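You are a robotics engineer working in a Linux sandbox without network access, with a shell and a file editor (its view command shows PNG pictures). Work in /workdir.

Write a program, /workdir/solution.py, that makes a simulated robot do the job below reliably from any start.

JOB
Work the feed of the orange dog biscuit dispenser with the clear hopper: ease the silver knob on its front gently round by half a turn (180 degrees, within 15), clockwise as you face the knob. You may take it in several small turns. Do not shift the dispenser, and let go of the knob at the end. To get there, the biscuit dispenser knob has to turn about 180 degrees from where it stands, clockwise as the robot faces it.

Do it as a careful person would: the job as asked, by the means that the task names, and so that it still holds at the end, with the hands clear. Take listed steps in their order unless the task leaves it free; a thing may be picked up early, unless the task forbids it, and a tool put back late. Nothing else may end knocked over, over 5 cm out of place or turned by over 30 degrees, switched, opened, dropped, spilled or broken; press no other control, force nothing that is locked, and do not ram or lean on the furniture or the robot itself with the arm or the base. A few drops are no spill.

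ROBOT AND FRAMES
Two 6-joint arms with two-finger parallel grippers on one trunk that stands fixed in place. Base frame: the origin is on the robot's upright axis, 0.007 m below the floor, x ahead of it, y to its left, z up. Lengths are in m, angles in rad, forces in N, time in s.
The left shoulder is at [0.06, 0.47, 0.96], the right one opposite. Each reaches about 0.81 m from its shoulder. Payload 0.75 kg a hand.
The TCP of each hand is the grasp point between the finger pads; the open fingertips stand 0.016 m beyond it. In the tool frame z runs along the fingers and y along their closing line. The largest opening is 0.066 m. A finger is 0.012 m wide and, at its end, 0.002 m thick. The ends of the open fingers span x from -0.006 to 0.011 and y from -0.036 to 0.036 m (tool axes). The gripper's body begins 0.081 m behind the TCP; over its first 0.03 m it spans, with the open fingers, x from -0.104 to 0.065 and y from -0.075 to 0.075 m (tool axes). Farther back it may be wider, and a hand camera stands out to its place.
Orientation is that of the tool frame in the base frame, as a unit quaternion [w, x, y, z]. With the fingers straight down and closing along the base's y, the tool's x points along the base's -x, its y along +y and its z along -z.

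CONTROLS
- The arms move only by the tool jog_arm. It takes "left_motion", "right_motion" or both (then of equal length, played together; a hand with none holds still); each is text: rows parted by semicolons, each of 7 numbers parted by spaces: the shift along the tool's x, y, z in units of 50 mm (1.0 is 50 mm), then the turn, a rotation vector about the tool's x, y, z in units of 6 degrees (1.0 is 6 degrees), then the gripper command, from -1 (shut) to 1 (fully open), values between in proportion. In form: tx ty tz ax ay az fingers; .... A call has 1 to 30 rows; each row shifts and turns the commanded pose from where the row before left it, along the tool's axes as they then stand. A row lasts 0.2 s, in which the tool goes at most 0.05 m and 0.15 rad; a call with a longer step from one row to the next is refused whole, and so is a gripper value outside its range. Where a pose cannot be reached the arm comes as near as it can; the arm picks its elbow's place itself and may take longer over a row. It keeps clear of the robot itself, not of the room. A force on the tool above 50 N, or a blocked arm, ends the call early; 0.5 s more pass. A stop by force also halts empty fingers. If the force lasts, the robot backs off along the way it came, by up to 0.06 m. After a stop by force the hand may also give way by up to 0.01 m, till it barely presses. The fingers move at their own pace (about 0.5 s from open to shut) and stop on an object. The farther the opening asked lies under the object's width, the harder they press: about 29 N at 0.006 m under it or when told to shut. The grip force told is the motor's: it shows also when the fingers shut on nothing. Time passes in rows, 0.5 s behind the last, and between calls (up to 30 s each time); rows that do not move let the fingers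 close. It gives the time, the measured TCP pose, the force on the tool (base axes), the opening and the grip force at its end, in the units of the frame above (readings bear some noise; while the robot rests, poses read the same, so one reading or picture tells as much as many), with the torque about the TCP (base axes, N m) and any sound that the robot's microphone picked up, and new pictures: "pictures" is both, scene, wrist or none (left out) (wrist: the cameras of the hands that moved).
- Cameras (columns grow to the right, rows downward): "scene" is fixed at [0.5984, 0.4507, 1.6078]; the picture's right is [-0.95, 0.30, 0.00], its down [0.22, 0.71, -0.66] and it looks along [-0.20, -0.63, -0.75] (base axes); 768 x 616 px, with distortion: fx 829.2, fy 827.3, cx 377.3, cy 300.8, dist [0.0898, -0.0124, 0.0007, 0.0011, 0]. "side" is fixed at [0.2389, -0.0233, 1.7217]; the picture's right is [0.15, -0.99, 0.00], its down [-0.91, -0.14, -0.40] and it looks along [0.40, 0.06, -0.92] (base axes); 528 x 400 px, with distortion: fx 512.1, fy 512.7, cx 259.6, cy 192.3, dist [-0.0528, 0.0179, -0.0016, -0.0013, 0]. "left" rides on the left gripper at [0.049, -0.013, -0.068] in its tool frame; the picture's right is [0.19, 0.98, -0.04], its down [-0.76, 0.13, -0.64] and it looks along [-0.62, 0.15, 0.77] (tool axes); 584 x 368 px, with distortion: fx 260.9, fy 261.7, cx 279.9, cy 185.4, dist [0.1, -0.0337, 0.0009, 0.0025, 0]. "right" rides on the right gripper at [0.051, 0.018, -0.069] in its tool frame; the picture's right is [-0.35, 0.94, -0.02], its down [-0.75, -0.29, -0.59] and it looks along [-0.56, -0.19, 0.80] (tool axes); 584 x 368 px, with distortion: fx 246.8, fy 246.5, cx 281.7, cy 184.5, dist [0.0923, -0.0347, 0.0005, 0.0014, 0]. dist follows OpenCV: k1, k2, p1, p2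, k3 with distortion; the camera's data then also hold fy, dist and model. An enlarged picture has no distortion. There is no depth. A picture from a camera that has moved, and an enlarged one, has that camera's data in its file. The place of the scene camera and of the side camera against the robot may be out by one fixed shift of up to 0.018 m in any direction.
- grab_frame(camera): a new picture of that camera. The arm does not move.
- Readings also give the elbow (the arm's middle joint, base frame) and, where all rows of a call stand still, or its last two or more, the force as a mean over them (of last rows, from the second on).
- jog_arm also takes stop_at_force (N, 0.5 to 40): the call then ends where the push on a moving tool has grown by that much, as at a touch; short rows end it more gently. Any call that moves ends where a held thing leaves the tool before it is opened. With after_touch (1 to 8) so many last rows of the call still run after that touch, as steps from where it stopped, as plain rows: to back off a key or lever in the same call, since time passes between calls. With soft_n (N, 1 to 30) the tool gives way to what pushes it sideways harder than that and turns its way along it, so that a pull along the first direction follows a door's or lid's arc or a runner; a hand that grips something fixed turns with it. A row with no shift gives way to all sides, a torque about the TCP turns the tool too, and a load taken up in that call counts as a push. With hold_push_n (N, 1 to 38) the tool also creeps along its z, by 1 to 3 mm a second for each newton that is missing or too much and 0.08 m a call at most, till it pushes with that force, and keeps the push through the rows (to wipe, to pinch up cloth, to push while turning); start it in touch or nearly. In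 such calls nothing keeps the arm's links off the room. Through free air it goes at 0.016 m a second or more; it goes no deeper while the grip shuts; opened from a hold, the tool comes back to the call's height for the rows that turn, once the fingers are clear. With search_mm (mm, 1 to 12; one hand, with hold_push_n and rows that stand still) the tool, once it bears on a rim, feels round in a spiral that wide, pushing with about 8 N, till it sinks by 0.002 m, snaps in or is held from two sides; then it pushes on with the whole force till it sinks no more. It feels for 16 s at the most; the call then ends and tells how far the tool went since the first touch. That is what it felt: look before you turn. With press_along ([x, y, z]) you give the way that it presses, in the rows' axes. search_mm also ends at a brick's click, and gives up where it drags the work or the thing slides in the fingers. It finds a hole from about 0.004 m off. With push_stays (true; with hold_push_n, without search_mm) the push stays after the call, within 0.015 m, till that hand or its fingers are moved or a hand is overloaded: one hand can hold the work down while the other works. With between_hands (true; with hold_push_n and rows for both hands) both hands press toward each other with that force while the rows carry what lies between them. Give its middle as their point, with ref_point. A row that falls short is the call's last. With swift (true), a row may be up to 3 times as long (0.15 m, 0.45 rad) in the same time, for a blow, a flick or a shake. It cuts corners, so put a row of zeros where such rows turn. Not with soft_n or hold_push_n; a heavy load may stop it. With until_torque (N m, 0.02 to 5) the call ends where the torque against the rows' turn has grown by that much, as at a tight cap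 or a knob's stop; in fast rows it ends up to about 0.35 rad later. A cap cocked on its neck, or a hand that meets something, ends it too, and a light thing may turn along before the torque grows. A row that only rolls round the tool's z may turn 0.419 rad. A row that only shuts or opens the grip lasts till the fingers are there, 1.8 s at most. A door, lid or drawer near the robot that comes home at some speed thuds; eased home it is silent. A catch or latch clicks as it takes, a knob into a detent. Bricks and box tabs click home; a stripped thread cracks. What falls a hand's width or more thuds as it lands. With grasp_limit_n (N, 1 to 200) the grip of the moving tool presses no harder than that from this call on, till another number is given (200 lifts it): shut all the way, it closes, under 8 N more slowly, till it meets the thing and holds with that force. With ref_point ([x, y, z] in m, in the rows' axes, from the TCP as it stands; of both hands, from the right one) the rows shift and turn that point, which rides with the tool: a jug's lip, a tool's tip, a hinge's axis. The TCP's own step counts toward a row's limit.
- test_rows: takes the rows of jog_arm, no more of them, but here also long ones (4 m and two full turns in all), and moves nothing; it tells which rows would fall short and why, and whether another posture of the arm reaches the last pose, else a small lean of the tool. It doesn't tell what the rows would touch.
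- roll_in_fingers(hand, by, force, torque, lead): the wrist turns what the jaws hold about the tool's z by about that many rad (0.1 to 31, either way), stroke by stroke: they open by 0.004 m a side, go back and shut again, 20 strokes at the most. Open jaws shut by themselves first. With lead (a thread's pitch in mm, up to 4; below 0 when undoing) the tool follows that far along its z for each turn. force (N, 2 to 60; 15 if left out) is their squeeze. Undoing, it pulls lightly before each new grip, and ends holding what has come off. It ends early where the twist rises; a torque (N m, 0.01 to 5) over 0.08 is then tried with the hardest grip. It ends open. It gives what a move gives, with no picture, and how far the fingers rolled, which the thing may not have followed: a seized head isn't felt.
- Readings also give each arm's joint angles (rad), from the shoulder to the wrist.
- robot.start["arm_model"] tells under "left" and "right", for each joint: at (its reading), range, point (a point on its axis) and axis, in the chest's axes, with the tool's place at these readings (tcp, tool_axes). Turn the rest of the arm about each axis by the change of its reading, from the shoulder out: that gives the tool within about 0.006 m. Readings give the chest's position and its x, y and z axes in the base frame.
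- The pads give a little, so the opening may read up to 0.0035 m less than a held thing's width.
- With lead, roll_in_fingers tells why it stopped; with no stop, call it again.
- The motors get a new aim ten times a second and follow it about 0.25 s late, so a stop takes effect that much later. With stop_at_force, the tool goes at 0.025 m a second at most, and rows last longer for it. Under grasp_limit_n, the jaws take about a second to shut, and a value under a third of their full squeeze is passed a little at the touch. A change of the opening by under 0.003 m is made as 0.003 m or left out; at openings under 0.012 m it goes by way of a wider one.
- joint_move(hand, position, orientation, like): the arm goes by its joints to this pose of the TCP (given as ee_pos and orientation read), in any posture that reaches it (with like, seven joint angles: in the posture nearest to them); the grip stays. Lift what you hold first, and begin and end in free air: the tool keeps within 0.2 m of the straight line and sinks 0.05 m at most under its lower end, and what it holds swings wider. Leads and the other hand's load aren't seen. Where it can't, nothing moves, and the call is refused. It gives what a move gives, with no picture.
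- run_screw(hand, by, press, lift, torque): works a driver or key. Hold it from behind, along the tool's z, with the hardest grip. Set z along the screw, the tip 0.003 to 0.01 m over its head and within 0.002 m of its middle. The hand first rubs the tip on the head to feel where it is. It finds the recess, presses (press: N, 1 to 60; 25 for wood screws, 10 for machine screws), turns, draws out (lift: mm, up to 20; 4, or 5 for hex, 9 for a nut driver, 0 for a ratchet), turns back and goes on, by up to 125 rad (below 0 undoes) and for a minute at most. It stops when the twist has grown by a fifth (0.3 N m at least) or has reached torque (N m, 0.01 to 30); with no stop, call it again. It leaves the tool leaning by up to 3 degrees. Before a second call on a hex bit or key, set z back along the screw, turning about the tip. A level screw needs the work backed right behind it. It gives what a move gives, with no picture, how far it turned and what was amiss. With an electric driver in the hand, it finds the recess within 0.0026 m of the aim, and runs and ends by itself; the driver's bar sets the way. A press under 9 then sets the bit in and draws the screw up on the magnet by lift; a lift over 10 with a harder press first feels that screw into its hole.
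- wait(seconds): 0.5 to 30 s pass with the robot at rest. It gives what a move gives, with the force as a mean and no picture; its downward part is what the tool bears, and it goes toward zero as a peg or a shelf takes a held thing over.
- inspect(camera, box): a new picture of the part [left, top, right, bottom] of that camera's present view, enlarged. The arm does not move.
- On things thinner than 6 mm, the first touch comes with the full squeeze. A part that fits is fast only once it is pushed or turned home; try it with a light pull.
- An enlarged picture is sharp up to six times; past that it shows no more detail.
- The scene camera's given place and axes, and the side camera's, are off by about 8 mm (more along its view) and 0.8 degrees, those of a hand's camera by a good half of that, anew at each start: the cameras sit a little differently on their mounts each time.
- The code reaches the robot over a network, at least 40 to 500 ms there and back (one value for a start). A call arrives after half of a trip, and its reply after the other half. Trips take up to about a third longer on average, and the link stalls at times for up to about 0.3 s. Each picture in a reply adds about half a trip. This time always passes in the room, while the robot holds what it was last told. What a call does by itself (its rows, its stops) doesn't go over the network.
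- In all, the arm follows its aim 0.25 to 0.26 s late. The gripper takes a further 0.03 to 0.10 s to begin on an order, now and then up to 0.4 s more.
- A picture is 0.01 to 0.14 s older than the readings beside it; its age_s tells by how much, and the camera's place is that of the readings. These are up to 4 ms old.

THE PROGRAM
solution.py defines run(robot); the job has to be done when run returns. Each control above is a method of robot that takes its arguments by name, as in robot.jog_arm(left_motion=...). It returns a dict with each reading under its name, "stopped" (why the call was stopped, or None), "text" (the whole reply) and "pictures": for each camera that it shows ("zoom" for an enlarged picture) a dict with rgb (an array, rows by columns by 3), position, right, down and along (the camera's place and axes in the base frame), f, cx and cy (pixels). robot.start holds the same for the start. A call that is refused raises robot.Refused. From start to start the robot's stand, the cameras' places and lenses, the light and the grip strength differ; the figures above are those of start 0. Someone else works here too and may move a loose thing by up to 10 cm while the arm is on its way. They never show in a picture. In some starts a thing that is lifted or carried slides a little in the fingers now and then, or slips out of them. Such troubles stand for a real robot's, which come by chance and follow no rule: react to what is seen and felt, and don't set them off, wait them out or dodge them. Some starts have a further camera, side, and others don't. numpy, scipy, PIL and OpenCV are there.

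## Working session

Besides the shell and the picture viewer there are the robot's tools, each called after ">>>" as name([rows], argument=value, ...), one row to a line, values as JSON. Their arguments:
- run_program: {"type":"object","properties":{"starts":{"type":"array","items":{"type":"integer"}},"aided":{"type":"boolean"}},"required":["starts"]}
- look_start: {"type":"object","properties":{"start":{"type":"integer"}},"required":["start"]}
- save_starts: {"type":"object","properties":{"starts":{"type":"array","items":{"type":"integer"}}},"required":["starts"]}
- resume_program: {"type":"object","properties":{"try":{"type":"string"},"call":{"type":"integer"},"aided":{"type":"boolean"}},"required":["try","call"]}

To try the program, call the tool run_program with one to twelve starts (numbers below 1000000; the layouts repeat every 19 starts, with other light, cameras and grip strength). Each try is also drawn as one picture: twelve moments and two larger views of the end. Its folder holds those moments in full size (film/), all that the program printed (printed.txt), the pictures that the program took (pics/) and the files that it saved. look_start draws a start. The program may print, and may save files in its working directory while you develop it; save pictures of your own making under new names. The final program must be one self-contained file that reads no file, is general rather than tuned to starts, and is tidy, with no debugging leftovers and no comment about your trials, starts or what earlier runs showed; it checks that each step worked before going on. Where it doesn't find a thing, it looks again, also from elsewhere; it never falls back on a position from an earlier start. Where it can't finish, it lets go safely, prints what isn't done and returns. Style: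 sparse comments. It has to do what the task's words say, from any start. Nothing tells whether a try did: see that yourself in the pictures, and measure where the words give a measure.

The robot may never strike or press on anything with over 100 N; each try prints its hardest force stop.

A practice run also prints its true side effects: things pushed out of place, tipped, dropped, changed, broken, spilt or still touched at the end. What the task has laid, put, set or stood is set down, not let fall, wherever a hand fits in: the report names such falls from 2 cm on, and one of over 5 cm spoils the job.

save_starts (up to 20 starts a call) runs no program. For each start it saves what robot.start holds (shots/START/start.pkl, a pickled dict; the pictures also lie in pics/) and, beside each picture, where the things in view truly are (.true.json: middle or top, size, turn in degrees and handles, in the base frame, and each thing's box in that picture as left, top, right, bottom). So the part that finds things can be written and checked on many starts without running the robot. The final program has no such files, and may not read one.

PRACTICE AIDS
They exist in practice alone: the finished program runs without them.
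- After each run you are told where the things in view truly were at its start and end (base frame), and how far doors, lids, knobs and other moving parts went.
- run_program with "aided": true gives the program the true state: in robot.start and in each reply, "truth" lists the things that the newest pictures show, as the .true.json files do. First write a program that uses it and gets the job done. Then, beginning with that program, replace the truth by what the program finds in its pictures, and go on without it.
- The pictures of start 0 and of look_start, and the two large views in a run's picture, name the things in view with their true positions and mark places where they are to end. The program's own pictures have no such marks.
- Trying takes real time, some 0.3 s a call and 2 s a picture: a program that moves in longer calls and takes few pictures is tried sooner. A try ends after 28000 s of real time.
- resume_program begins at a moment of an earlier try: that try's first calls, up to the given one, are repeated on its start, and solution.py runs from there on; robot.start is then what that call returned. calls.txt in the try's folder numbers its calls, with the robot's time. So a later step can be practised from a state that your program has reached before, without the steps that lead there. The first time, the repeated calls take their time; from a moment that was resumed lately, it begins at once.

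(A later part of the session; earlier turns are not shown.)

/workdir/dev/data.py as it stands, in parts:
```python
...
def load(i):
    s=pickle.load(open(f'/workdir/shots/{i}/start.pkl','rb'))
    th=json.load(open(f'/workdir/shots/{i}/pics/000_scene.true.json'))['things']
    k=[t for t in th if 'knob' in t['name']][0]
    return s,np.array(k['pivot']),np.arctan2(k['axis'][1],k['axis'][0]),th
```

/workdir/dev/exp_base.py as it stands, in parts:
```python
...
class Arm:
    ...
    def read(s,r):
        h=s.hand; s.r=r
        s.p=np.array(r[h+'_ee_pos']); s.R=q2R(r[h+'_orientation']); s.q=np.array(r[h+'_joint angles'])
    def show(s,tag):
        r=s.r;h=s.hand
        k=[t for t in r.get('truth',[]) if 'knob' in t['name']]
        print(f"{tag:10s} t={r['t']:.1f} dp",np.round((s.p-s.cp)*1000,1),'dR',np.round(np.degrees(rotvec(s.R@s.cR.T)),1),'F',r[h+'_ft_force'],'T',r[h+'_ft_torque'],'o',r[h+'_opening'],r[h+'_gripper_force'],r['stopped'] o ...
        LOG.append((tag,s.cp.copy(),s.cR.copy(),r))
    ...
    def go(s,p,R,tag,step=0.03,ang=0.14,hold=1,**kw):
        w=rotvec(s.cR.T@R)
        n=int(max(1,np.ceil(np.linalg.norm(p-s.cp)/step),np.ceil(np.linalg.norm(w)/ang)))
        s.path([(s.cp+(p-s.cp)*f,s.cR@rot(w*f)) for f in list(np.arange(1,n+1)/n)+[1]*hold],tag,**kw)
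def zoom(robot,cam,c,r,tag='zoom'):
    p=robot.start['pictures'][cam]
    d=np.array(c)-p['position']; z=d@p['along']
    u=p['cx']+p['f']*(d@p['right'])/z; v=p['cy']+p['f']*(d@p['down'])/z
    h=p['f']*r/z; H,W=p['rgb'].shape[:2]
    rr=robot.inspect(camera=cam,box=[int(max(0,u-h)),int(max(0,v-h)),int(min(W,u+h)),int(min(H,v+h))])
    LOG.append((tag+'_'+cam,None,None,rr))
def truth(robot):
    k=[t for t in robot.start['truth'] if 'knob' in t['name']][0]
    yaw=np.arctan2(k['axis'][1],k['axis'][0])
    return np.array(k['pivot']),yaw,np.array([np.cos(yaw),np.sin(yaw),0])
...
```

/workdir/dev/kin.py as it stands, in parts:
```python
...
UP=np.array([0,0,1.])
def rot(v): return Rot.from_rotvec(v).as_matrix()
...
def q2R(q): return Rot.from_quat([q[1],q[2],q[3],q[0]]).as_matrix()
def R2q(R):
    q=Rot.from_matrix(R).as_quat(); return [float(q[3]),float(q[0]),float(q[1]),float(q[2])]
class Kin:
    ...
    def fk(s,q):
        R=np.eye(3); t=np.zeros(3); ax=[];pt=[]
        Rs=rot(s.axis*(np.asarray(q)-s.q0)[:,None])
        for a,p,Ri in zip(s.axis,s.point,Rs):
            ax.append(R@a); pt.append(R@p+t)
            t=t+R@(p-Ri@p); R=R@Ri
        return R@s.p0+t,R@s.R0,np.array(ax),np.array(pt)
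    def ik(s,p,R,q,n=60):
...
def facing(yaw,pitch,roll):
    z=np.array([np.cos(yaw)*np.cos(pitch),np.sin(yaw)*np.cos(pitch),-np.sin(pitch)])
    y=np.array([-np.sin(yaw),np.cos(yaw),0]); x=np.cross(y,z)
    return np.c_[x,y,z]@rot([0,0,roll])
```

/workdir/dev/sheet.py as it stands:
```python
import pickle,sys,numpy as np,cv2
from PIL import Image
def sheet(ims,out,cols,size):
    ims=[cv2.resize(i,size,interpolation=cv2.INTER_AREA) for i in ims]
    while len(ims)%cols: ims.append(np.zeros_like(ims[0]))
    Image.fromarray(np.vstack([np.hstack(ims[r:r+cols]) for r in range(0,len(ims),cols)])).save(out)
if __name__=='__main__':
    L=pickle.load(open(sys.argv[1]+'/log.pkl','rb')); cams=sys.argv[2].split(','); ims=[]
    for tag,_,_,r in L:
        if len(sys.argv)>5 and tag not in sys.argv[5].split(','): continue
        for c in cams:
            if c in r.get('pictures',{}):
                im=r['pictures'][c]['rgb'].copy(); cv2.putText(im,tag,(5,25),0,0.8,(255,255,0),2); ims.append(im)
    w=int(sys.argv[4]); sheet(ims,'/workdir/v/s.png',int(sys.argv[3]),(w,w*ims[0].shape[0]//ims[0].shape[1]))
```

>>> run_program(starts=[8], aided=true)

```text
start 8: the program ran to its end; ended at 44 s after 21 calls; force stops 0; side effects: none; picture: runs/005_start8/film.png
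truly, at the start (base frame, m): biscuit dispenser knob middle [0.645, 0.099, 0.974], turned to 0.0 degrees (shut 0.0, open 360.0); sown seed pot middle [0.491, -0.095, 0.909], turned 94.0 degrees; sown seed pot middle [0.564, -0.205, 0.909], turned 91.0 degrees; bottle capper bell middle [0.681, 0.318, 1.137], slid to 0.0 (shut 0.0, open 0.02); biscuit dispenser middle [0.666, 0.096, 1.037], turned -99.0 degrees; sown seed pot middle [0.58, -0.318, 0.909], turned 94.0 degrees
truly, at the end (base frame, m): biscuit dispenser knob middle [0.646, 0.099, 0.974], turned to 181.9 degrees (shut 0.0, open 360.0); biscuit dispenser middle [0.666, 0.096, 1.037], turned -99.0 degrees; sown seed pot middle [0.491, -0.095, 0.909], turned 94.0 degrees; bottle capper bell middle [0.681, 0.318, 1.137], slid to 0.0 (shut 0.0, open 0.02); sown seed pot middle [0.564, -0.205, 0.909], turned 91.0 degrees; heated propagator switch middle [0.687, -0.214, 0.908], turned to -12.0 degrees (shut -12.0, open 12.0); cider bottle middle [0.665, 0.473, 0.974], turned -41.0 degrees; sown seed pot middle [0.58, -0.318, 0.909], turned 94.0 degrees; cider bottle middle [0.799, 0.434, 0.974], turned -69.0 degrees; heated propagator lid middle [0.821, -0.2, 0.996], turned to -0.0 degrees (shut 0.0, open 62.0); heated propagator middle [0.807, -0.201, 0.884], turned -84.0 degrees
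truly, parts that move: biscuit dispenser knob turns from 0 (shut) to 360 (open) degrees: 0 at the start, 0 to 181.9 on the way, 181.9 at the end; bottle capper bell slides from 0 (shut) to 20 (open) mm: 0 at the start, 0 to 0 on the way, 0 at the end; bottle capper lever turns from 0 (shut) to 50 (open) degrees: -0 at the start, -0 to -0 on the way, -0 at the end; heated propagator switch turns from -12 (shut) to 12 (open) degrees: -12 at the start, -12 to -12 on the way, -12 at the end; heated propagator lid turns from 0 (shut) to 62 (open) degrees: -0 at the start, -0 to -0 on the way, -0 at the end
 0.974], [0.99, -0.15, 0.0])
pre1       t=10.7 dp [-3.2  1.2 -8.5] dR [ 0.8  1.3 -0.2] F [-8.7, 10.5, 4.6] T [0.05, 0.49, -0.21] o 0.0659 0.0  (0.0, [0.653, 0.098, 0.974], [0.99, -0.15, 0.0])
pre2       t=13.2 dp [-2.8  1.2 -9.6] dR [0.4 1.  0. ] F [-13.1, 11.1, 3.8] T [-0.13, -0.26, 0.35] o 0.0659 0.2  (0.0, [0.653, 0.098, 0.974], [0.99, -0.15, 0.0])
fix        t=14.5 dp [ -1.8   0.8 -16. ] dR [0.7 1.4 0.1] F [-9.6, 8.6, -0.9] T [-0.02, -0.41, 0.23] o 0.04 0.1  (0.0, [0.653, 0.098, 0.974], [0.99, -0.15, 0.0])
fix        t=15.6 dp [ -1.1   0.5 -24.1] dR [1.3 1.7 0. ] F [-2.3, 0.6, -4.5] T [-0.01, -0.34, 0.19] o 0.04 0.1  (0.0, [0.653, 0.098, 0.974], [0.99, -0.15, 0.0])
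fix        t=16.7 dp [ -0.4   0.7 -32.6] dR [1.8 2.2 0.2] F [4.5, -4.9, -10.0] T [-0.01, -0.39, 0.19] o 0.04 0.2  (0.0, [0.653, 0.098, 0.974], [0.99, -0.15, 0.0])
in         t=19.6 dp [ -2.9   0.3 -10. ] dR [0.5 0.9 0. ] F [-15.0, 12.8, 3.3] T [0.0, -0.34, 0.26] o 0.04 0.0  (0.0, [0.653, 0.098, 0.974], [0.99, -0.15, 0.0])
shut       t=23.4 dp [ -1.9   0.3 -23.4] dR [0.6 2.4 0.1] F [-6.9, 4.8, -0.3] T [-0.16, 0.27, -0.2] o 0.0107 13.0  (0.1, [0.653, 0.098, 0.974], [0.99, -0.15, 0.0])
turn1      t=26.1 dp [ -1.6   0.1 -23.4] dR [0.1 2.4 0.1] F [-12.6, 10.4, 0.6] T [-0.1, 0.02, -0.16] o 0.0107 11.7  (30.2, [0.653, 0.098, 0.974], [0.99, -0.15, 0.0])
turn2      t=28.9 dp [ -1.7   0.  -23.2] dR [-0.   2.3  0. ] F [-7.2, 5.5, -1.0] T [-0.28, 0.31, -0.17] o 0.0104 11.5  (60.6, [0.653, 0.098, 0.974], [0.99, -0.15, 0.0])
turn3      t=31.6 dp [ -1.7  -0.2 -23.1] dR [0.2 2.3 0. ] F [-6.8, 5.5, -0.2] T [-0.24, 0.2, -0.04] o 0.0104 10.9  (90.9, [0.653, 0.098, 0.974], [0.99, -0.15, 0.0])
turn4      t=34.3 dp [ -1.9  -0.1 -23.2] dR [0.5 2.3 0.1] F [-11.4, 8.7, 0.0] T [-0.18, -0.39, 0.38] o 0.0104 11.1  (121.0, [0.653, 0.098, 0.974], [0.99, -0.15, 0.0])
turn5      t=37.0 dp [ -1.9  -0.3 -23.4] dR [0.7 2.3 0. ] F [-12.2, 9.7, 0.3] T [-0.17, -0.33, 0.28] o 0.0104 11.7  (151.9, [0.653, 0.098, 0.974], [0.99, -0.15, 0.0])
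turn6      t=39.7 dp [ -2.   -0.4 -23.6] dR [0.1 2.4 0. ] F [-10.2, 7.8, -0.2] T [-0.21, 0.0, 0.08] o 0.0104 11.2  (181.9, [0.653, 0.098, 0.974], [0.99, -0.15, 0.0])
open       t=41.6 dp [ -2.3  -1.1 -24. ] dR [ 1.1  2.2 -0.2] F [-10.9, 7.7, -1.0] T [-0.13, 0.04, 0.04] o 0.04 0.1  (181.9, [0.653, 0.098, 0.974], [0.99, -0.15, 0.0])
out        t=44.1 dp [  1.2  -0.2 -30.4] dR [2.2 2.5 0.1] F [13.4, -12.3, -6.8] T [0.05, 0.44, -0.24] o 0.0403 0.1  (181.9, [0.653, 0.098, 0.974], [0.99, -0.15, 0.0])
```

```bash
cd /workdir; d=$(ls -d runs/* | tail -1); head -31 $d/printed.txt | grep -v '^right_\|^chest' | cut -c1-400; python3 dev/sheet.py $d left,zoom 4 480 pre1,pre2,in,zoom_scene,zoom_side,shut,turn1,turn3,turn5,turn6,open,out
```

```text
park       t=3.0 dp [ 2.8  0.9 -1.8] dR [ 0.6  0.5 -0. ] F [10.8, 8.0, 7.4] T [0.13, -0.35, -0.03] o 0.0659 0.0  (0.0, [0.653, 0.098, 0.974], [0.99, -0.15, 0.0])
[ 0.9479  0.2647  0.      1.8684  1.0903 -0.9379  0.7217] 7.963177624255982e-08
jm         t=6.9 dp [ 0.6 -0.8 -2.6] dR [-0.2  0.5 -0.3] F [4.0, -1.3, 5.1] T [0.09, 0.24, -0.4] o 0.0659 0.1  (0.0, [0.653, 0.098, 0.974], [0.99, -0.15, 0.0])
t: 6.9
left_ee_pos: [0.4855, 0.1227, 1.0714]
left_orientation: [0.456, -0.463, 0.538, -0.536]
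left_ft_force: [4.0, -1.3, 5.1]
left_ft_torque: [0.09, 0.24, -0.4]
left_opening: 0.0659
left_gripper_force: 0.1
left_joint angles: [0.946, 0.265, 0.0, 1.869, 1.091, -0.927, 0.728]
left_elbow: [0.1399, 0.3587, 1.2339]
still      t=8.0 dp [ 0.7 -0.3 -2.9] dR [-0.1  0.7 -0.1] F [3.8, -0.5, 5.6] T [0.07, 0.24, -0.42] o 0.0659 0.0  (0.0, [0.653, 0.098, 0.974], [0.99, -0.15, 0.0])
still      t=9.0 dp [ 0.7 -0.3 -2.9] dR [-0.1  0.7 -0.1] F [2.7, 0.5, 5.8] T [0.02, 0.25, -0.44] o 0.0659 0.0  (0.0, [0.653, 0.098, 0.974], [0.99, -0.15, 0.0])
pre1       t=10.7 dp [-3.2  1.2 -8.5] dR [ 0.8  1.3 -0.2] F [-8.7, 10.5, 4.6] T [0.05, 0.49, -0.21] o 0.0659 0.0  (0.0, [0.653, 0.098, 0.974], [0.99, -0.15, 0.0])
pre2       t=13.2 dp [-2.8  1.2 -9.6] dR [0.4 1.  0. ] F [-13.1, 11.1, 3.8] T [-0.13, -0.26, 0.35] o 0.0659 0.2  (0.0, [0.653, 0.098, 0.974], [0.99, -0.15, 0.0])
fix        t=14.5 dp [ -1.8   0.8 -16. ] dR [0.7 1.4 0.1] F [-9.6, 8.6, -0.9] T [-0.02, -0.41, 0.23] o 0.04 0.1  (0.0, [0.653, 0.098, 0.974], [0.99, -0.15, 0.0])
fix        t=15.6 dp [ -1.1   0.5 -24.1] dR [1.3 1.7 0. ] F [-2.3, 0.6, -4.5] T [-0.01, -0.34, 0.19] o 0.04 0.1  (0.0, [0.653, 0.098, 0.974], [0.99, -0.15, 0.0])
fix        t=16.7 dp [ -0.4   0.7 -32.6] dR [1.8 2.2 0.2] F [4.5, -4.9, -10.0] T [-0.01, -0.39, 0.19] o 0.04 0.2  (0.0, [0.653, 0.098, 0.974], [0.99, -0.15, 0.0])
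in         t=19.6 dp [ -2.9   0.3 -10. ] dR [0.5 0.9 0. ] F [-15.0, 12.8, 3.3] T [0.0, -0.34, 0.26] o 0.04 0.0  (0.0, [0.653, 0.098, 0.974], [0.99, -0.15, 0.0])
shut       t=23.4 dp [ -1.9   0.3 -23.4] dR [0.6 2.4 0.1] F [-6.9, 4.8, -0.3] T [-0.16, 0.27, -0.2] o 0.0107 13.0  (0.1, [0.653, 0.098, 0.974], [0.99, -0.15, 0.0])
```

View /workdir/v/s.png

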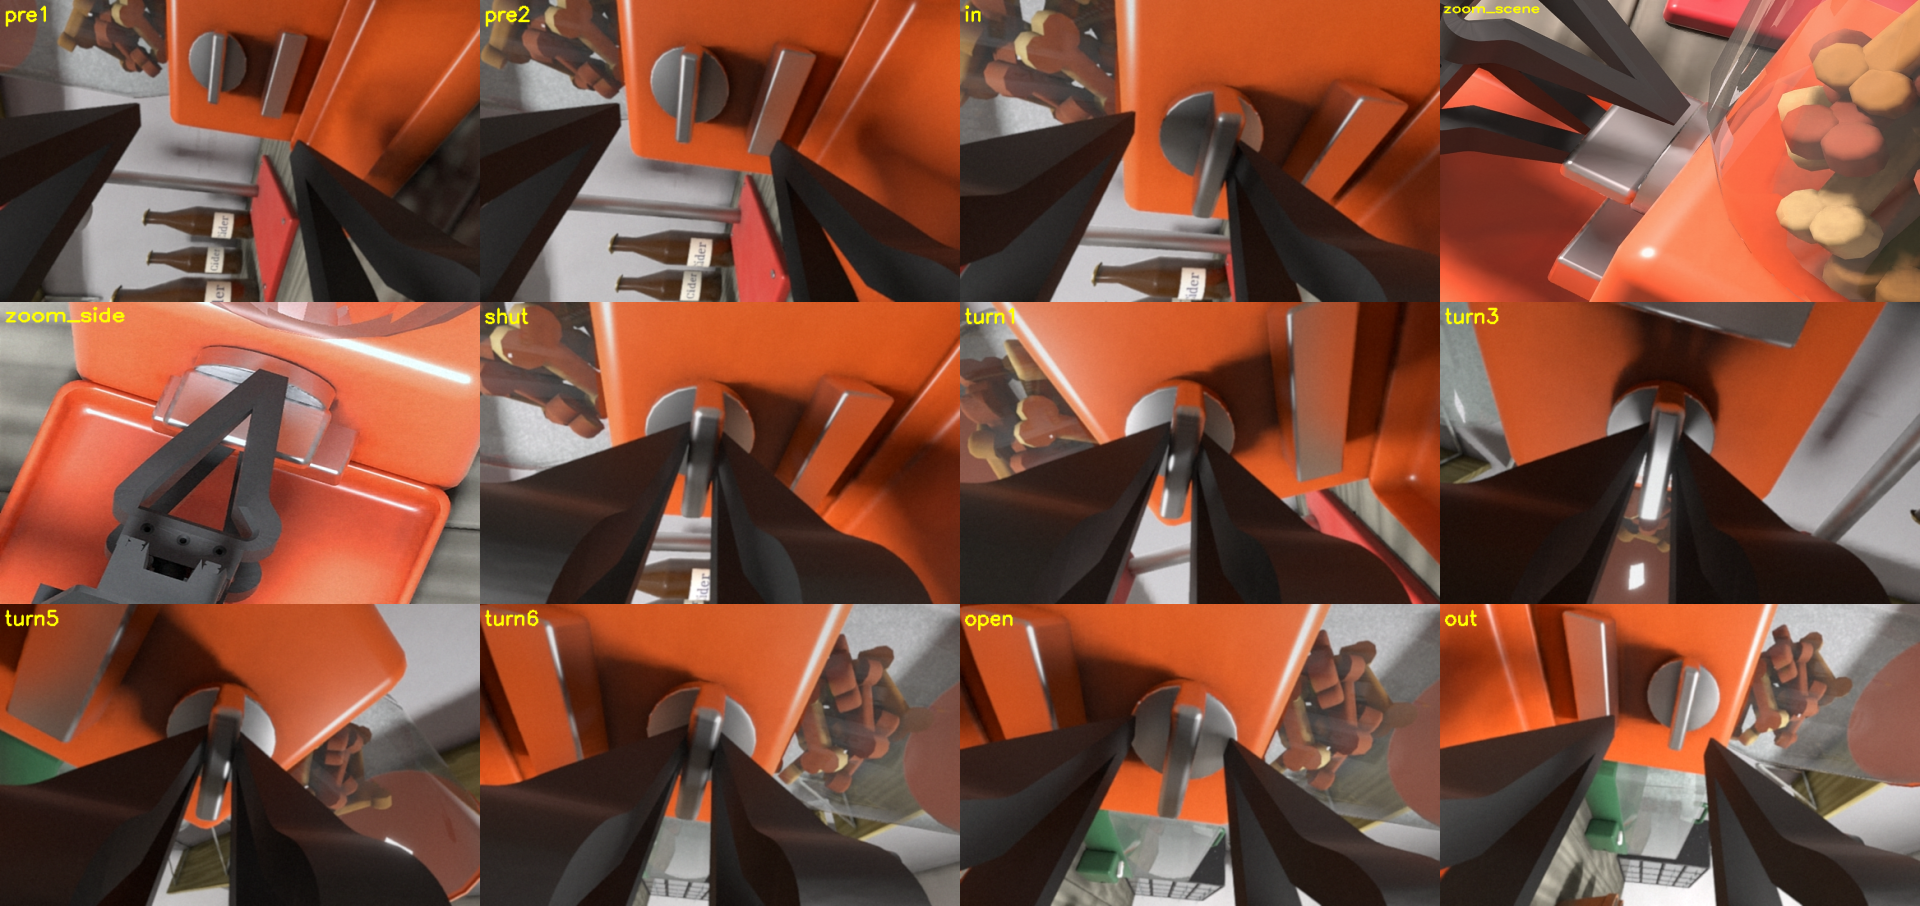

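```bash
cd /workdir; cat > dev/e2.py <<'EOF'
def main(robot):
    pv,yaw,a=truth(robot)
    w=pv-0.22*a
    side=np.sign(w[1])
    arm=Arm(robot,'left' if w[1]>0 else 'right')
    oth=Arm(robot,'right' if w[1]>0 else 'left')
    zoom(robot,'scene',pv-UP*0.04,0.15); zoom(robot,'side',pv-UP*0.04,0.15)
    oth.go(np.array([0.26,-0.33*side,1.17]),oth.cR,'park')
    tgt=pv-0.026*a
    pitch=np.radians(20 if yaw>0.6 else 8)
    lean=0
    if abs(pv[1]-0.098)<0.003: lean=np.radians(25); pitch=np.radians(15)
    while np.linalg.norm(tgt-0.2*facing(yaw-side*lean,pitch,0)[:,2]-arm.kin.point[1])>0.595: lean+=0.01
    z=facing(yaw-side*lean,pitch,0)[:,2]
    c=np.cross(a,z); T=rot(c/np.linalg.norm(c)*np.arccos(a@z))
    ori=lambda roll:T@facing(yaw,0,roll)
    R=ori(-np.pi/2); p=tgt-0.15*z+UP*0.07
    q,e=arm.kin.ik(p,R,[0.9,0.5,0,1.6,1.2,-0.8,-1.0+1.5*side]); print('lean',np.degrees(lean),q,e)
    arm.cp,arm.cR=p,R
    arm.read(robot.joint_move(hand=arm.hand,position=p.tolist(),orientation=R2q(R),like=q.tolist())); arm.show('jm')
    arm.go(tgt-0.13*z,R,'pre0',pictures='both')
    arm.go(tgt-0.09*z,R,'pre1',step=0.01,pictures='wrist')
    arm.go(tgt-0.045*z-(arm.p-arm.cp),R,'pre2',step=0.01,pictures='wrist')
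    arm.go(tgt-(arm.p-arm.cp),R,'in',step=0.005,g=0.04,pictures='wrist')
    print('err',(arm.p-tgt)*1000,arm.q)
    arm.go(arm.cp,R,'shut',g=0,hold=3,grasp_limit_n=10,pictures='both')
    for i in range(1,5):
        arm.go(arm.cp,ori(-np.pi/2+i*np.pi/4),f'turn{i}',ang=0.07,pictures='both')
    arm.go(arm.cp,arm.cR,'open',g=0.04,hold=3,pictures='wrist')
    arm.go(arm.cp-0.06*z,arm.cR,'out',step=0.01,pictures='wrist')
EOF
sed -i "s/,'T',r\[h+'_ft_torque'\]//" dev/exp_base.py
cat dev/kin.py dev/exp_base.py dev/e2.py > solution.py
```

```text
(no output)
```

>>> run_program(starts=[27,9,6], aided=true)

```text
start 27: the program ran to its end; ended at 38 s after 15 calls; force stops 0; side effects: none; picture: runs/006_start27/film.png
truly, at the start (base frame, m): biscuit dispenser knob middle [0.645, 0.099, 0.974], turned to -0.0 degrees (shut 0.0, open 360.0); sown seed pot middle [0.491, -0.095, 0.909], turned 94.0 degrees; bottle capper bell middle [0.681, 0.318, 1.137], slid to 0.0 (shut 0.0, open 0.02); sown seed pot middle [0.564, -0.205, 0.909], turned 91.0 degrees; bottle capper lever middle [0.633, 0.313, 1.368], turned to -0.0 degrees (shut 0.0, open 50.0); cider bottle middle [0.665, 0.473, 0.974], turned -41.0 degrees; sown seed pot middle [0.58, -0.318, 0.909], turned 94.0 degrees; biscuit dispenser middle [0.666, 0.096, 1.037], turned -99.0 degrees
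truly, at the end (base frame, m): biscuit dispenser knob middle [0.651, 0.089, 0.974], turned to 177.5 degrees (shut 0.0, open 360.0); biscuit dispenser middle [0.671, 0.086, 1.037], turned -99.0 degrees; sown seed pot middle [0.491, -0.095, 0.909], turned 94.0 degrees; bottle capper bell middle [0.681, 0.318, 1.137], slid to 0.0 (shut 0.0, open 0.02); sown seed pot middle [0.564, -0.205, 0.909], turned 91.0 degrees; cider bottle middle [0.665, 0.473, 0.974], turned -41.0 degrees; heated propagator switch middle [0.687, -0.214, 0.908], turned to -12.0 degrees (shut -12.0, open 12.0); heated propagator lid middle [0.821, -0.2, 0.996], turned to -0.0 degrees (shut 0.0, open 62.0); heated propagator middle [0.807, -0.201, 0.884], turned -84.0 degrees; sown seed pot middle [0.58, -0.318, 0.909], turned 94.0 degrees; bottle capper lever middle [0.633, 0.313, 1.368], turned to -0.0 degrees (shut 0.0, open 50.0)
truly, parts that move: biscuit dispenser knob turns from 0 (shut) to 360 (open) degrees: -0 at the start, -0 to 179.8 on the way, 177.5 at the end; bottle capper bell slides from 0 (shut) to 20 (open) mm: 0 at the start, 0 to 0 on the way, 0 at the end; bottle capper lever turns from 0 (shut) to 50 (open) degrees: -0 at the start, -0 to -0 on the way, -0 at the end; heated propagator switch turns from -12 (shut) to 12 (open) degrees: -12 at the start, -12 to -12 on the way, -12 at the end; heated propagator lid turns from 0 (shut) to 62 (open) degrees: -0 at the start, -0 to -0 on the way, -0 at the end
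park       t=3.6 dp [ 1.8 -0.1 -1.2] dR [ 0.3  0.1 -0.1] F [9.0, 7.9, 8.6] o 0.0659 0.1  (-0.0, [0.653, 0.098, 0.974], [0.99, -0.15, 0.0])
lean 25.0 [ 0.5637  0.0188  0.      1.9789 -0.1386 -0.1668  1.7591] 3.7744692875354367e-08
jm         t=6.7 dp [-0.4 -0.  -2.4] dR [ 0.5  0.5 -0.2] F [0.6, -1.4, 7.1] o 0.0659 0.0  (-0.0, [0.653, 0.098, 0.974], [0.99, -0.15, 0.0])
pre0       t=8.3 dp [-0.5  0.5 -1.9] dR [ 0.4  0.6 -0.2] F [1.7, -0.4, 7.0] o 0.0659 0.0  (-0.0, [0.653, 0.098, 0.974], [0.99, -0.15, 0.0])
pre1       t=10.3 dp [-2.3  3.5 -8.1] dR [ 0.5  0.7 -0. ] F [-12.0, 7.9, 0.3] o 0.0659 0.1  (-0.0, [0.653, 0.098, 0.974], [0.99, -0.15, 0.0])
pre2       t=12.4 dp [ -1.9   3.8 -10.1] dR [0.6 0.8 0.1] F [-14.0, 9.7, 1.3] o 0.0659 0.0  (-0.0, [0.653, 0.098, 0.974], [0.99, -0.15, 0.0])
in         t=15.3 dp [ -2.2   2.6 -10.3] dR [0.4 0.7 0.2] F [-16.2, 10.1, 1.0] o 0.0402 0.1  (-0.0, [0.653, 0.098, 0.974], [0.99, -0.15, 0.0])
err [-0.2934 -1.1949 -0.2   ] [ 0.574  0.611  0.     1.457 -0.044 -0.22   1.669]
shut       t=19.0 dp [-1.9  0.1 -7.7] dR [ 0.5  0.7 -0.2] F [-2.7, 1.8, 5.5] o 0.0137 9.0  (4.7, [0.653, 0.098, 0.974], [0.99, -0.15, 0.0])
turn1      t=22.6 dp [ -0.9   2.  -12.8] dR [-0.3  2.   0.6] F [-6.3, 5.4, 2.5] o 0.0109 13.0  (46.8, [0.653, 0.098, 0.974], [0.99, -0.15, 0.0])
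turn2      t=26.2 dp [  1.6   6.1 -14.3] dR [0.1 1.9 0.9] F [-1.7, 4.4, 4.6] o 0.016 11.9  (90.1, [0.655, 0.096, 0.974], [0.99, -0.16, 0.0])
turn3      t=29.8 dp [  2.8   7.2 -12.8] dR [0.  1.4 1.1] F [-6.4, 8.3, 0.3] o 0.0175 10.1  (135.7, [0.656, 0.092, 0.974], [0.99, -0.16, 0.0])
turn4      t=33.4 dp [ 4.   6.9 -7.8] dR [-0.   0.7  1. ] F [2.0, 1.8, 4.3] o 0.014 7.8  (178.7, [0.658, 0.088, 0.974], [0.99, -0.16, 0.0])
open       t=35.9 dp [ 3.6  6.4 -8.1] dR [0.  0.7 0.8] F [-2.7, 0.0, -1.4] o 0.0402 0.1  (179.8, [0.658, 0.088, 0.974], [0.99, -0.16, 0.0])
out        t=38.1 dp [ -0.2   0.7 -29.2] dR [ 1.6  2.5 -0.2] F [14.5, -11.3, -3.9] o 0.0402 0.0  (177.5, [0.658, 0.088, 0.974], [0.99, -0.16, 0.0])

start 9: the program ran to its end; ended at 40 s after 15 calls; force stops 0; side effects: none; picture: runs/006_start9/film.png
truly, at the start (base frame, m): biscuit dispenser knob middle [0.71, -0.044, 0.973], turned to -0.0 degrees (shut 0.0, open 360.0); sown seed pot middle [0.537, -0.288, 0.908], turned 99.0 degrees
truly, at the end (base frame, m): biscuit dispenser knob middle [0.71, -0.044, 0.973], turned to -11.7 degrees (shut 0.0, open 360.0); biscuit dispenser middle [0.731, -0.046, 1.036], turned -95.0 degrees; sown seed pot middle [0.537, -0.288, 0.908], turned 99.0 degrees; bottle capper bell middle [0.766, 0.175, 1.136], slid to 0.0 (shut 0.0, open 0.02); sown seed pot middle [0.621, -0.364, 0.908], turned 110.0 degrees; heated propagator switch middle [0.732, -0.356, 0.907], turned to -12.0 degrees (shut -12.0, open 12.0); cider bottle middle [0.741, 0.332, 0.973], turned -71.0 degrees; heated propagator lid middle [0.867, -0.352, 0.995], turned to -0.0 degrees (shut 0.0, open 62.0); heated propagator middle [0.853, -0.352, 0.883], turned -88.0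 degrees; cider bottle middle [0.893, 0.303, 0.973], turned -73.0 degrees; sown seed pot middle [0.571, -0.46, 0.908], turned 75.0 degrees
truly, parts that move: biscuit dispenser knob turns from 0 (shut) to 360 (open) degrees: -0 at the start, -11.7 to 15.8 on the way, -11.7 at the end; bottle capper bell slides from 0 (shut) to 20 (open) mm: 0 at the start, 0 to 0 on the way, 0 at the end; heated propagator switch turns from -12 (shut) to 12 (open) degrees: -12 at the start, -12 to -12 on the way, -12 at the end; heated propagator lid turns from 0 (shut) to 62 (open) degrees: -0 at the start, -0 to -0 on the way, -0 at the end; bottle capper lever turns from 0 (shut) to 50 (open) degrees: -0 at the start, -0 to -0 on the way, -0 at the end
park       t=3.6 dp [ 1.8  0.9 -3.1] dR [-0.6 -0.1  0.1] F [9.8, -8.2, 9.0] o 0.0659 0.1  (-0.0, [0.717, -0.044, 0.973], [0.99, -0.1, 0.0])
lean 13.178029288008938 [ 0.9274  0.5064  0.      1.4104  1.4264 -0.7996 -2.7785] 6.057302527250148e-08
jm         t=7.6 dp [-0.8  2.9 -4.3] dR [-0.1  0.6  0.3] F [0.5, 0.8, 5.0] o 0.0659 0.0  (-0.0, [0.717, -0.044, 0.973], [0.99, -0.1, 0.0])
pre0       t=9.3 dp [-2.   0.9 -7. ] dR [-0.8  1.3  0.2] F [-6.6, -6.8, 4.4] o 0.0659 0.1  (-0.0, [0.717, -0.044, 0.973], [0.99, -0.1, 0.0])
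pre1       t=11.7 dp [ -3.6  -0.8 -10.5] dR [-0.7  0.9  0.1] F [-15.7, -15.6, 3.0] o 0.0659 0.1  (-0.0, [0.717, -0.044, 0.973], [0.99, -0.1, 0.0])
pre2       t=13.9 dp [ -2.4   0.3 -13.1] dR [-0.9  1.   0. ] F [-19.1, -17.0, 3.3] o 0.0659 0.1  (-0.0, [0.717, -0.044, 0.973], [0.99, -0.1, 0.0])
in         t=16.5 dp [-11.1  -1.7 -12.9] dR [ 0.7  1.1 -0.3] F [-23.2, -20.5, 2.8] o 0.04 0.1  (-0.0, [0.717, -0.044, 0.973], [0.99, -0.1, 0.0])
err [-8.7316 -2.013   0.2   ] [ 0.754  1.056  0.     0.689  1.599 -0.62  -3.033]
shut       t=20.4 dp [-10.8  -1.3 -13.9] dR [ 0.7  1.1 -0. ] F [-17.0, -16.8, 2.8] o 0.0113 14.1  (0.0, [0.717, -0.044, 0.973], [0.99, -0.1, 0.0])
turn1      t=24.2 dp [-10.3   0.9  -6.2] dR [-2.1 -0.2  0.6] F [-4.9, -2.8, 4.4] o 0.0181 11.7  (15.8, [0.717, -0.044, 0.973], [0.99, -0.1, 0.0])
turn2      t=29.7 dp [-11.5   2.9   5.2] dR [ 0.1 -1.1  0.7] F [5.5, 4.6, 0.4] o 0.0003 0.0 stopped in row 13 (right hand): the held thing left the tool; the commanded pose is now the measured one (9.2, [0.717, -0.044, 0.973], [1.0, -0.1, 0.0])
turn3      t=31.2 dp [-11.7   2.8   4.8] dR [-43.7  -6.8   6.4] F [-11.4, -11.3, 1.6] o 0.0003 0.1 stopped in row 1 (right hand): the held thing left the tool; the commanded pose is now the measured one (9.1, [0.717, -0.044, 0.973], [1.0, -0.1, 0.0])
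turn4      t=35.2 dp [-10.6   1.4   4.5] dR [-43.7  -6.8   6.2] F [8.2, 7.9, -0.1] o 0.0003 0.1  (8.8, [0.718, -0.044, 0.973], [0.99, -0.1, 0.0])
open       t=37.4 dp [-16.2   9.7   9.3] dR [-43.4  -7.3   7. ] F [-7.5, -6.5, 1.1] o 0.0394 0.1  (-10.4, [0.717, -0.045, 0.973], [1.0, -0.1, 0.0])
out        t=40.0 dp [ -9.9   3.  -13.3] dR [-44.6  -6.    6.8] F [19.4, 18.9, -6.5] o 0.0402 0.0  (-11.7, [0.717, -0.045, 0.973], [1.0, -0.1, 0.0])

start 6: the program ran to its end; ended at 36 s after 15 calls; force stops 0; side effects: none; picture: runs/006_start6/film.png
truly, at the start (base frame, m): biscuit dispenser knob middle [0.646, 0.044, 0.966], turned to 0.0 degrees (shut 0.0, open 360.0); sown seed pot middle [0.486, -0.131, 0.901], turned 127.0 degrees; sown seed pot middle [0.5, -0.236, 0.901], turned 55.0 degrees; sown seed pot middle [0.49, -0.382, 0.901], turned 70.0 degrees; biscuit dispenser middle [0.662, 0.058, 1.029], turned -50.0 degrees; bottle capper bell middle [0.681, 0.277, 1.129], slid to 0.0 (shut 0.0, open 0.02)
truly, at the end (base frame, m): biscuit dispenser knob middle [0.648, 0.044, 0.966], turned to 178.1 degrees (shut 0.0, open 360.0); biscuit dispenser middle [0.664, 0.058, 1.029], turned -50.0 degrees; sown seed pot middle [0.486, -0.131, 0.901], turned 127.0 degrees; sown seed pot middle [0.5, -0.236, 0.901], turned 55.0 degrees; heated propagator switch middle [0.675, -0.255, 0.9], turned to -12.0 degrees (shut -12.0, open 12.0); heated propagator lid middle [0.809, -0.244, 0.988], turned to -0.0 degrees (shut 0.0, open 62.0); heated propagator middle [0.795, -0.245, 0.876], turned -85.0 degrees; bottle capper bell middle [0.681, 0.277, 1.129], slid to 0.0 (shut 0.0, open 0.02); sown seed pot middle [0.49, -0.382, 0.901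], turned 70.0 degrees; bottle capper lever middle [0.633, 0.273, 1.36], turned to -0.0 degrees (shut 0.0, open 50.0)
truly, parts that move: biscuit dispenser knob turns from 0 (shut) to 360 (open) degrees: 0 at the start, 0 to 178.1 on the way, 178.1 at the end; bottle capper bell slides from 0 (shut) to 20 (open) mm: 0 at the start, 0 to 0 on the way, 0 at the end; bottle capper lever turns from 0 (shut) to 50 (open) degrees: -0 at the start, -0 to -0 on the way, -0 at the end; heated propagator switch turns from -12 (shut) to 12 (open) degrees: -12 at the start, -12 to -12 on the way, -12 at the end; heated propagator lid turns from 0 (shut) to 62 (open) degrees: -0 at the start, -0 to -0 on the way, -0 at the end
park       t=3.0 dp [ 3.4 -1.4 -3.4] dR [-0.3  0.3  0. ] F [9.2, -8.3, 9.5] o 0.066 0.1  (0.0, [0.652, 0.049, 0.966], [0.76, 0.65, 0.0])
lean 0.0 [ 0.7311  0.2876  0.      1.5399  2.8578 -0.0917 -3.0543] 0.2737196838232118
jm         t=5.5 dp [-1.1  1.  -3.7] dR [-0.4  0.5  0.2] F [0.5, 1.1, 7.0] o 0.066 0.1  (0.0, [0.652, 0.049, 0.966], [0.76, 0.65, 0.0])
pre0       t=6.8 dp [-7.7 -5.3 37. ] dR [-0.7  0.6  0.6] F [-1.2, 3.3, 5.2] o 0.066 0.0  (0.0, [0.652, 0.049, 0.966], [0.76, 0.65, 0.0])
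pre1       t=8.6 dp [-7.2 -8.7 29.5] dR [-0.9  0.6 -0.3] F [-8.9, -15.7, 2.1] o 0.066 0.0  (0.0, [0.652, 0.049, 0.966], [0.76, 0.65, 0.0])
pre2       t=10.9 dp [-8.3 -9.6 28. ] dR [-1.   0.7 -0.2] F [-12.5, -18.8, 2.7] o 0.066 0.0  (0.0, [0.652, 0.049, 0.966], [0.76, 0.65, 0.0])
in         t=13.8 dp [-8.7 -6.9 26.3] dR [-1.1  1.   0.4] F [-24.7, -21.3, -0.9] o 0.04 0.0  (0.0, [0.652, 0.049, 0.966], [0.76, 0.65, 0.0])
err [-0.441   2.6992 -1.7   ] [ 0.726  0.962  0.     0.761 -0.058  0.223 -1.513]
shut       t=17.0 dp [-7.6 -7.1 26.7] dR [-1.4  0.5  0.3] F [3.2, 1.7, 4.1] o 0.0143 9.6  (0.1, [0.652, 0.049, 0.966], [0.76, 0.65, 0.0])
turn1      t=20.9 dp [-8.8 -6.2 21.7] dR [-1.8  1.3  0.5] F [-20.1, -18.1, 0.6] o 0.013 8.8  (43.8, [0.652, 0.05, 0.966], [0.77, 0.64, 0.0])
turn2      t=24.7 dp [-10.6  -3.1  19.8] dR [-1.7  1.3  0.7] F [-21.0, -19.1, -0.1] o 0.0122 10.4  (82.1, [0.652, 0.05, 0.966], [0.77, 0.64, 0.0])
turn3      t=28.1 dp [-13.9   0.8  21.1] dR [-1.8  0.8  1.2] F [-5.1, -2.9, 1.5] o 0.0135 11.6  (130.4, [0.653, 0.05, 0.966], [0.77, 0.64, 0.0])
turn4      t=31.4 dp [-15.    3.2  25.7] dR [-1.3  0.3  1.5] F [9.3, 14.7, 5.1] o 0.0146 12.1  (178.0, [0.654, 0.05, 0.966], [0.77, 0.64, 0.0])
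open       t=34.0 dp [-14.8   3.2  25.8] dR [-1.3  0.2  1.5] F [-5.4, -5.0, -0.9] o 0.0403 0.1  (178.1, [0.654, 0.05, 0.966], [0.77, 0.64, 0.0])
out        t=36.1 dp [-8.  -4.   1.2] dR [-2.4  2.7  0.3] F [15.0, 20.0, -5.4] o 0.0403 0.0  (178.1, [0.654, 0.049, 0.966], [0.77, 0.64, 0.0])
```

```bash
cd /workdir/dev; cat > fr.py <<'EOF'
from kin import *; from data import *; import sys
np.set_printoptions(precision=3,suppress=True,linewidth=200)
for d,h in [('005_start8','left'),('006_start27','left'),('006_start9','right')]:
    s=load(int(d.split('start')[1]))[0]; k=Kin(s,h); L=pickle.load(open(f'../runs/{d}/log.pkl','rb')); last=k.q0
    print(d)
    for tag,cp,cR,r in L:
        if cp is None or tag=='park' or tag.startswith('turn') or tag=='still': continue
        q=np.array(r[h+'_joint angles']); p=np.array(r[h+'_ee_pos']); R=q2R(r[h+'_orientation'])
        qm,_=k.ik(p,R,q); qc,_=k.ik(cp,cR,q)
        print(f'{tag:6s}',np.round((qc-qm)*1000).astype(int)[[0,1,3,4,5,6]],'dq',np.round((q-last)*1000).astype(int)[[0,1,3,4,5,6]],'fkerr',np.round((k.fk(q)[0]-p)*1000,1)); last=q
EOF
python3 fr.py
```

```text
005_start8
jm     [  2  -2   0  -1 -10  -7] dq [   74   154   505  1091 -2605  -144] fkerr [-0.2  0.1  0.7]
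pre1   [ -3   0 -16  -7 -11   3] dq [ -65  281  -43 -183  -77  251] fkerr [ 0.5  0.5 -0.4]
pre2   [ -3  -5 -15  -4   0  -5] dq [ -85  117 -226  -27  110  -50] fkerr [ 0.1 -0.1  0.4]
fix    [ -2 -18 -11  -5   0  -4] dq [ -4   0 -20  18  20 -27] fkerr [0.3 0.7 0.2]
fix    [ -1 -33  -9  -1   1  -7] dq [  0   0   0   7   8 -12] fkerr [ 0.5  0.5 -0. ]
fix    [ -1 -48  -8  -3   3  -5] dq [  0  -2   0  10   6 -17] fkerr [ 0.5  0.5 -0.3]
in     [ -3  -5 -17  -2   3  -3] dq [ -55   76 -219   23  104  -81] fkerr [ 0.1  0.  -0.1]
shut   [ -3 -23 -13 -18  -6  -2] dq [ 0 17 -3 14  9 -1] fkerr [-0.4 -0.4  0.5]
open   [ -3 -24 -13  -9  -7  -1] dq [    1     2    -2     0     2 -3149] fkerr [-0.2 -0.3  0.2]
out    [  1 -45   1 -12 -11  12] dq [  65 -119  257  -28 -122   84] fkerr [ 0.5  0.7 -0.5]
006_start27
jm     [  0  -1   1  23 -12 -19] dq [  -92   104   484  -161 -1898  1123] fkerr [ 0.1 -0.5  0.2]
pre0   [  2   1   0  14 -13 -12] dq [   0  183   42   91 -222  -92] fkerr [-0.3 -0.4 -0.2]
pre1   [  4  -2 -18  12   5  -9] dq [   0  128 -134    7   11   -5] fkerr [-0.1 -0.6 -0.7]
pre2   [  4  -4 -19   8   6  -7] dq [   5  136 -211    4   75    0] fkerr [-0.1 -0.4  0. ]
in     [  1  -4 -20 -18   9  16] dq [   5  143 -217   15   73  -12] fkerr [ 0.3  0.  -0.1]
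shut   [  0  -5  -9  18  -1 -17] dq [  2   2 -10 -24   7  22] fkerr [ 0.  -0.3 -0.9]
open   [ 11 -10  -4  -6   3  -2] dq [  -11     3    -5    37    -2 -3169] fkerr [0.3 0.3 0.2]
out    [  3 -41  -6  23  -4 -21] dq [   7 -162  284  -21  -80   12] fkerr [-0.1  0.1 -0.6]
006_start9
jm     [ -3  -7   4 -11  -5   7] dq [ -113   324   239  1437 -2592 -3827] fkerr [0.2 0.2 0.4]
pre0   [ -2  -3  -4 -22 -11  21] dq [ -29  145   12 -152   -6  203] fkerr [ 0.  -0.3 -0.3]
pre1   [ -3  -2 -22   0   0  -5] dq [ -51  103 -159   16   54  -59] fkerr [-0.3 -0.  -0.2]
pre2   [ -3  -9 -15  -3   2   0] dq [ -56  147 -293  138   83 -208] fkerr [-0.5  0.8 -0.1]
in     [ -11   59 -150   98    6  -18] dq [ -40  148 -276  159   41 -183] fkerr [ 0.2 -0.7 -0.8]
shut   [ -10   58 -150  101    1  -22] dq [ 0  2 -1  0  6 -2] fkerr [-0.2  0.2 -0.9]
open   [ -25   73 -128  114   -2  650] dq [  16  -16  -23  -18    3 2346] fkerr [-0.5  0.6  0.6]
out    [-14   4 -55  56  15 718] dq [  50 -211  447 -244  -85  326] fkerr [ 0.2 -0.6  0.1]
```

```bash
cd /workdir/dev; python3 -c "
from sheet import *
ims=[]
for d,h,tags in [('005_start8','left',['pre2','out']),('006_start9','right',['pre0','pre2']),('006_start6','right',['pre1','out'])]:
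    for tag,_,_,r in pickle.load(open(f'../runs/{d}/log.pkl','rb')):
        if tag in tags: ims.append((255*(r['pictures'][h]['rgb']/255.)**0.7).astype(np.uint8))
sheet(ims,'../v/s.png',2,(876,552))
"
```

```text
(no output)
```

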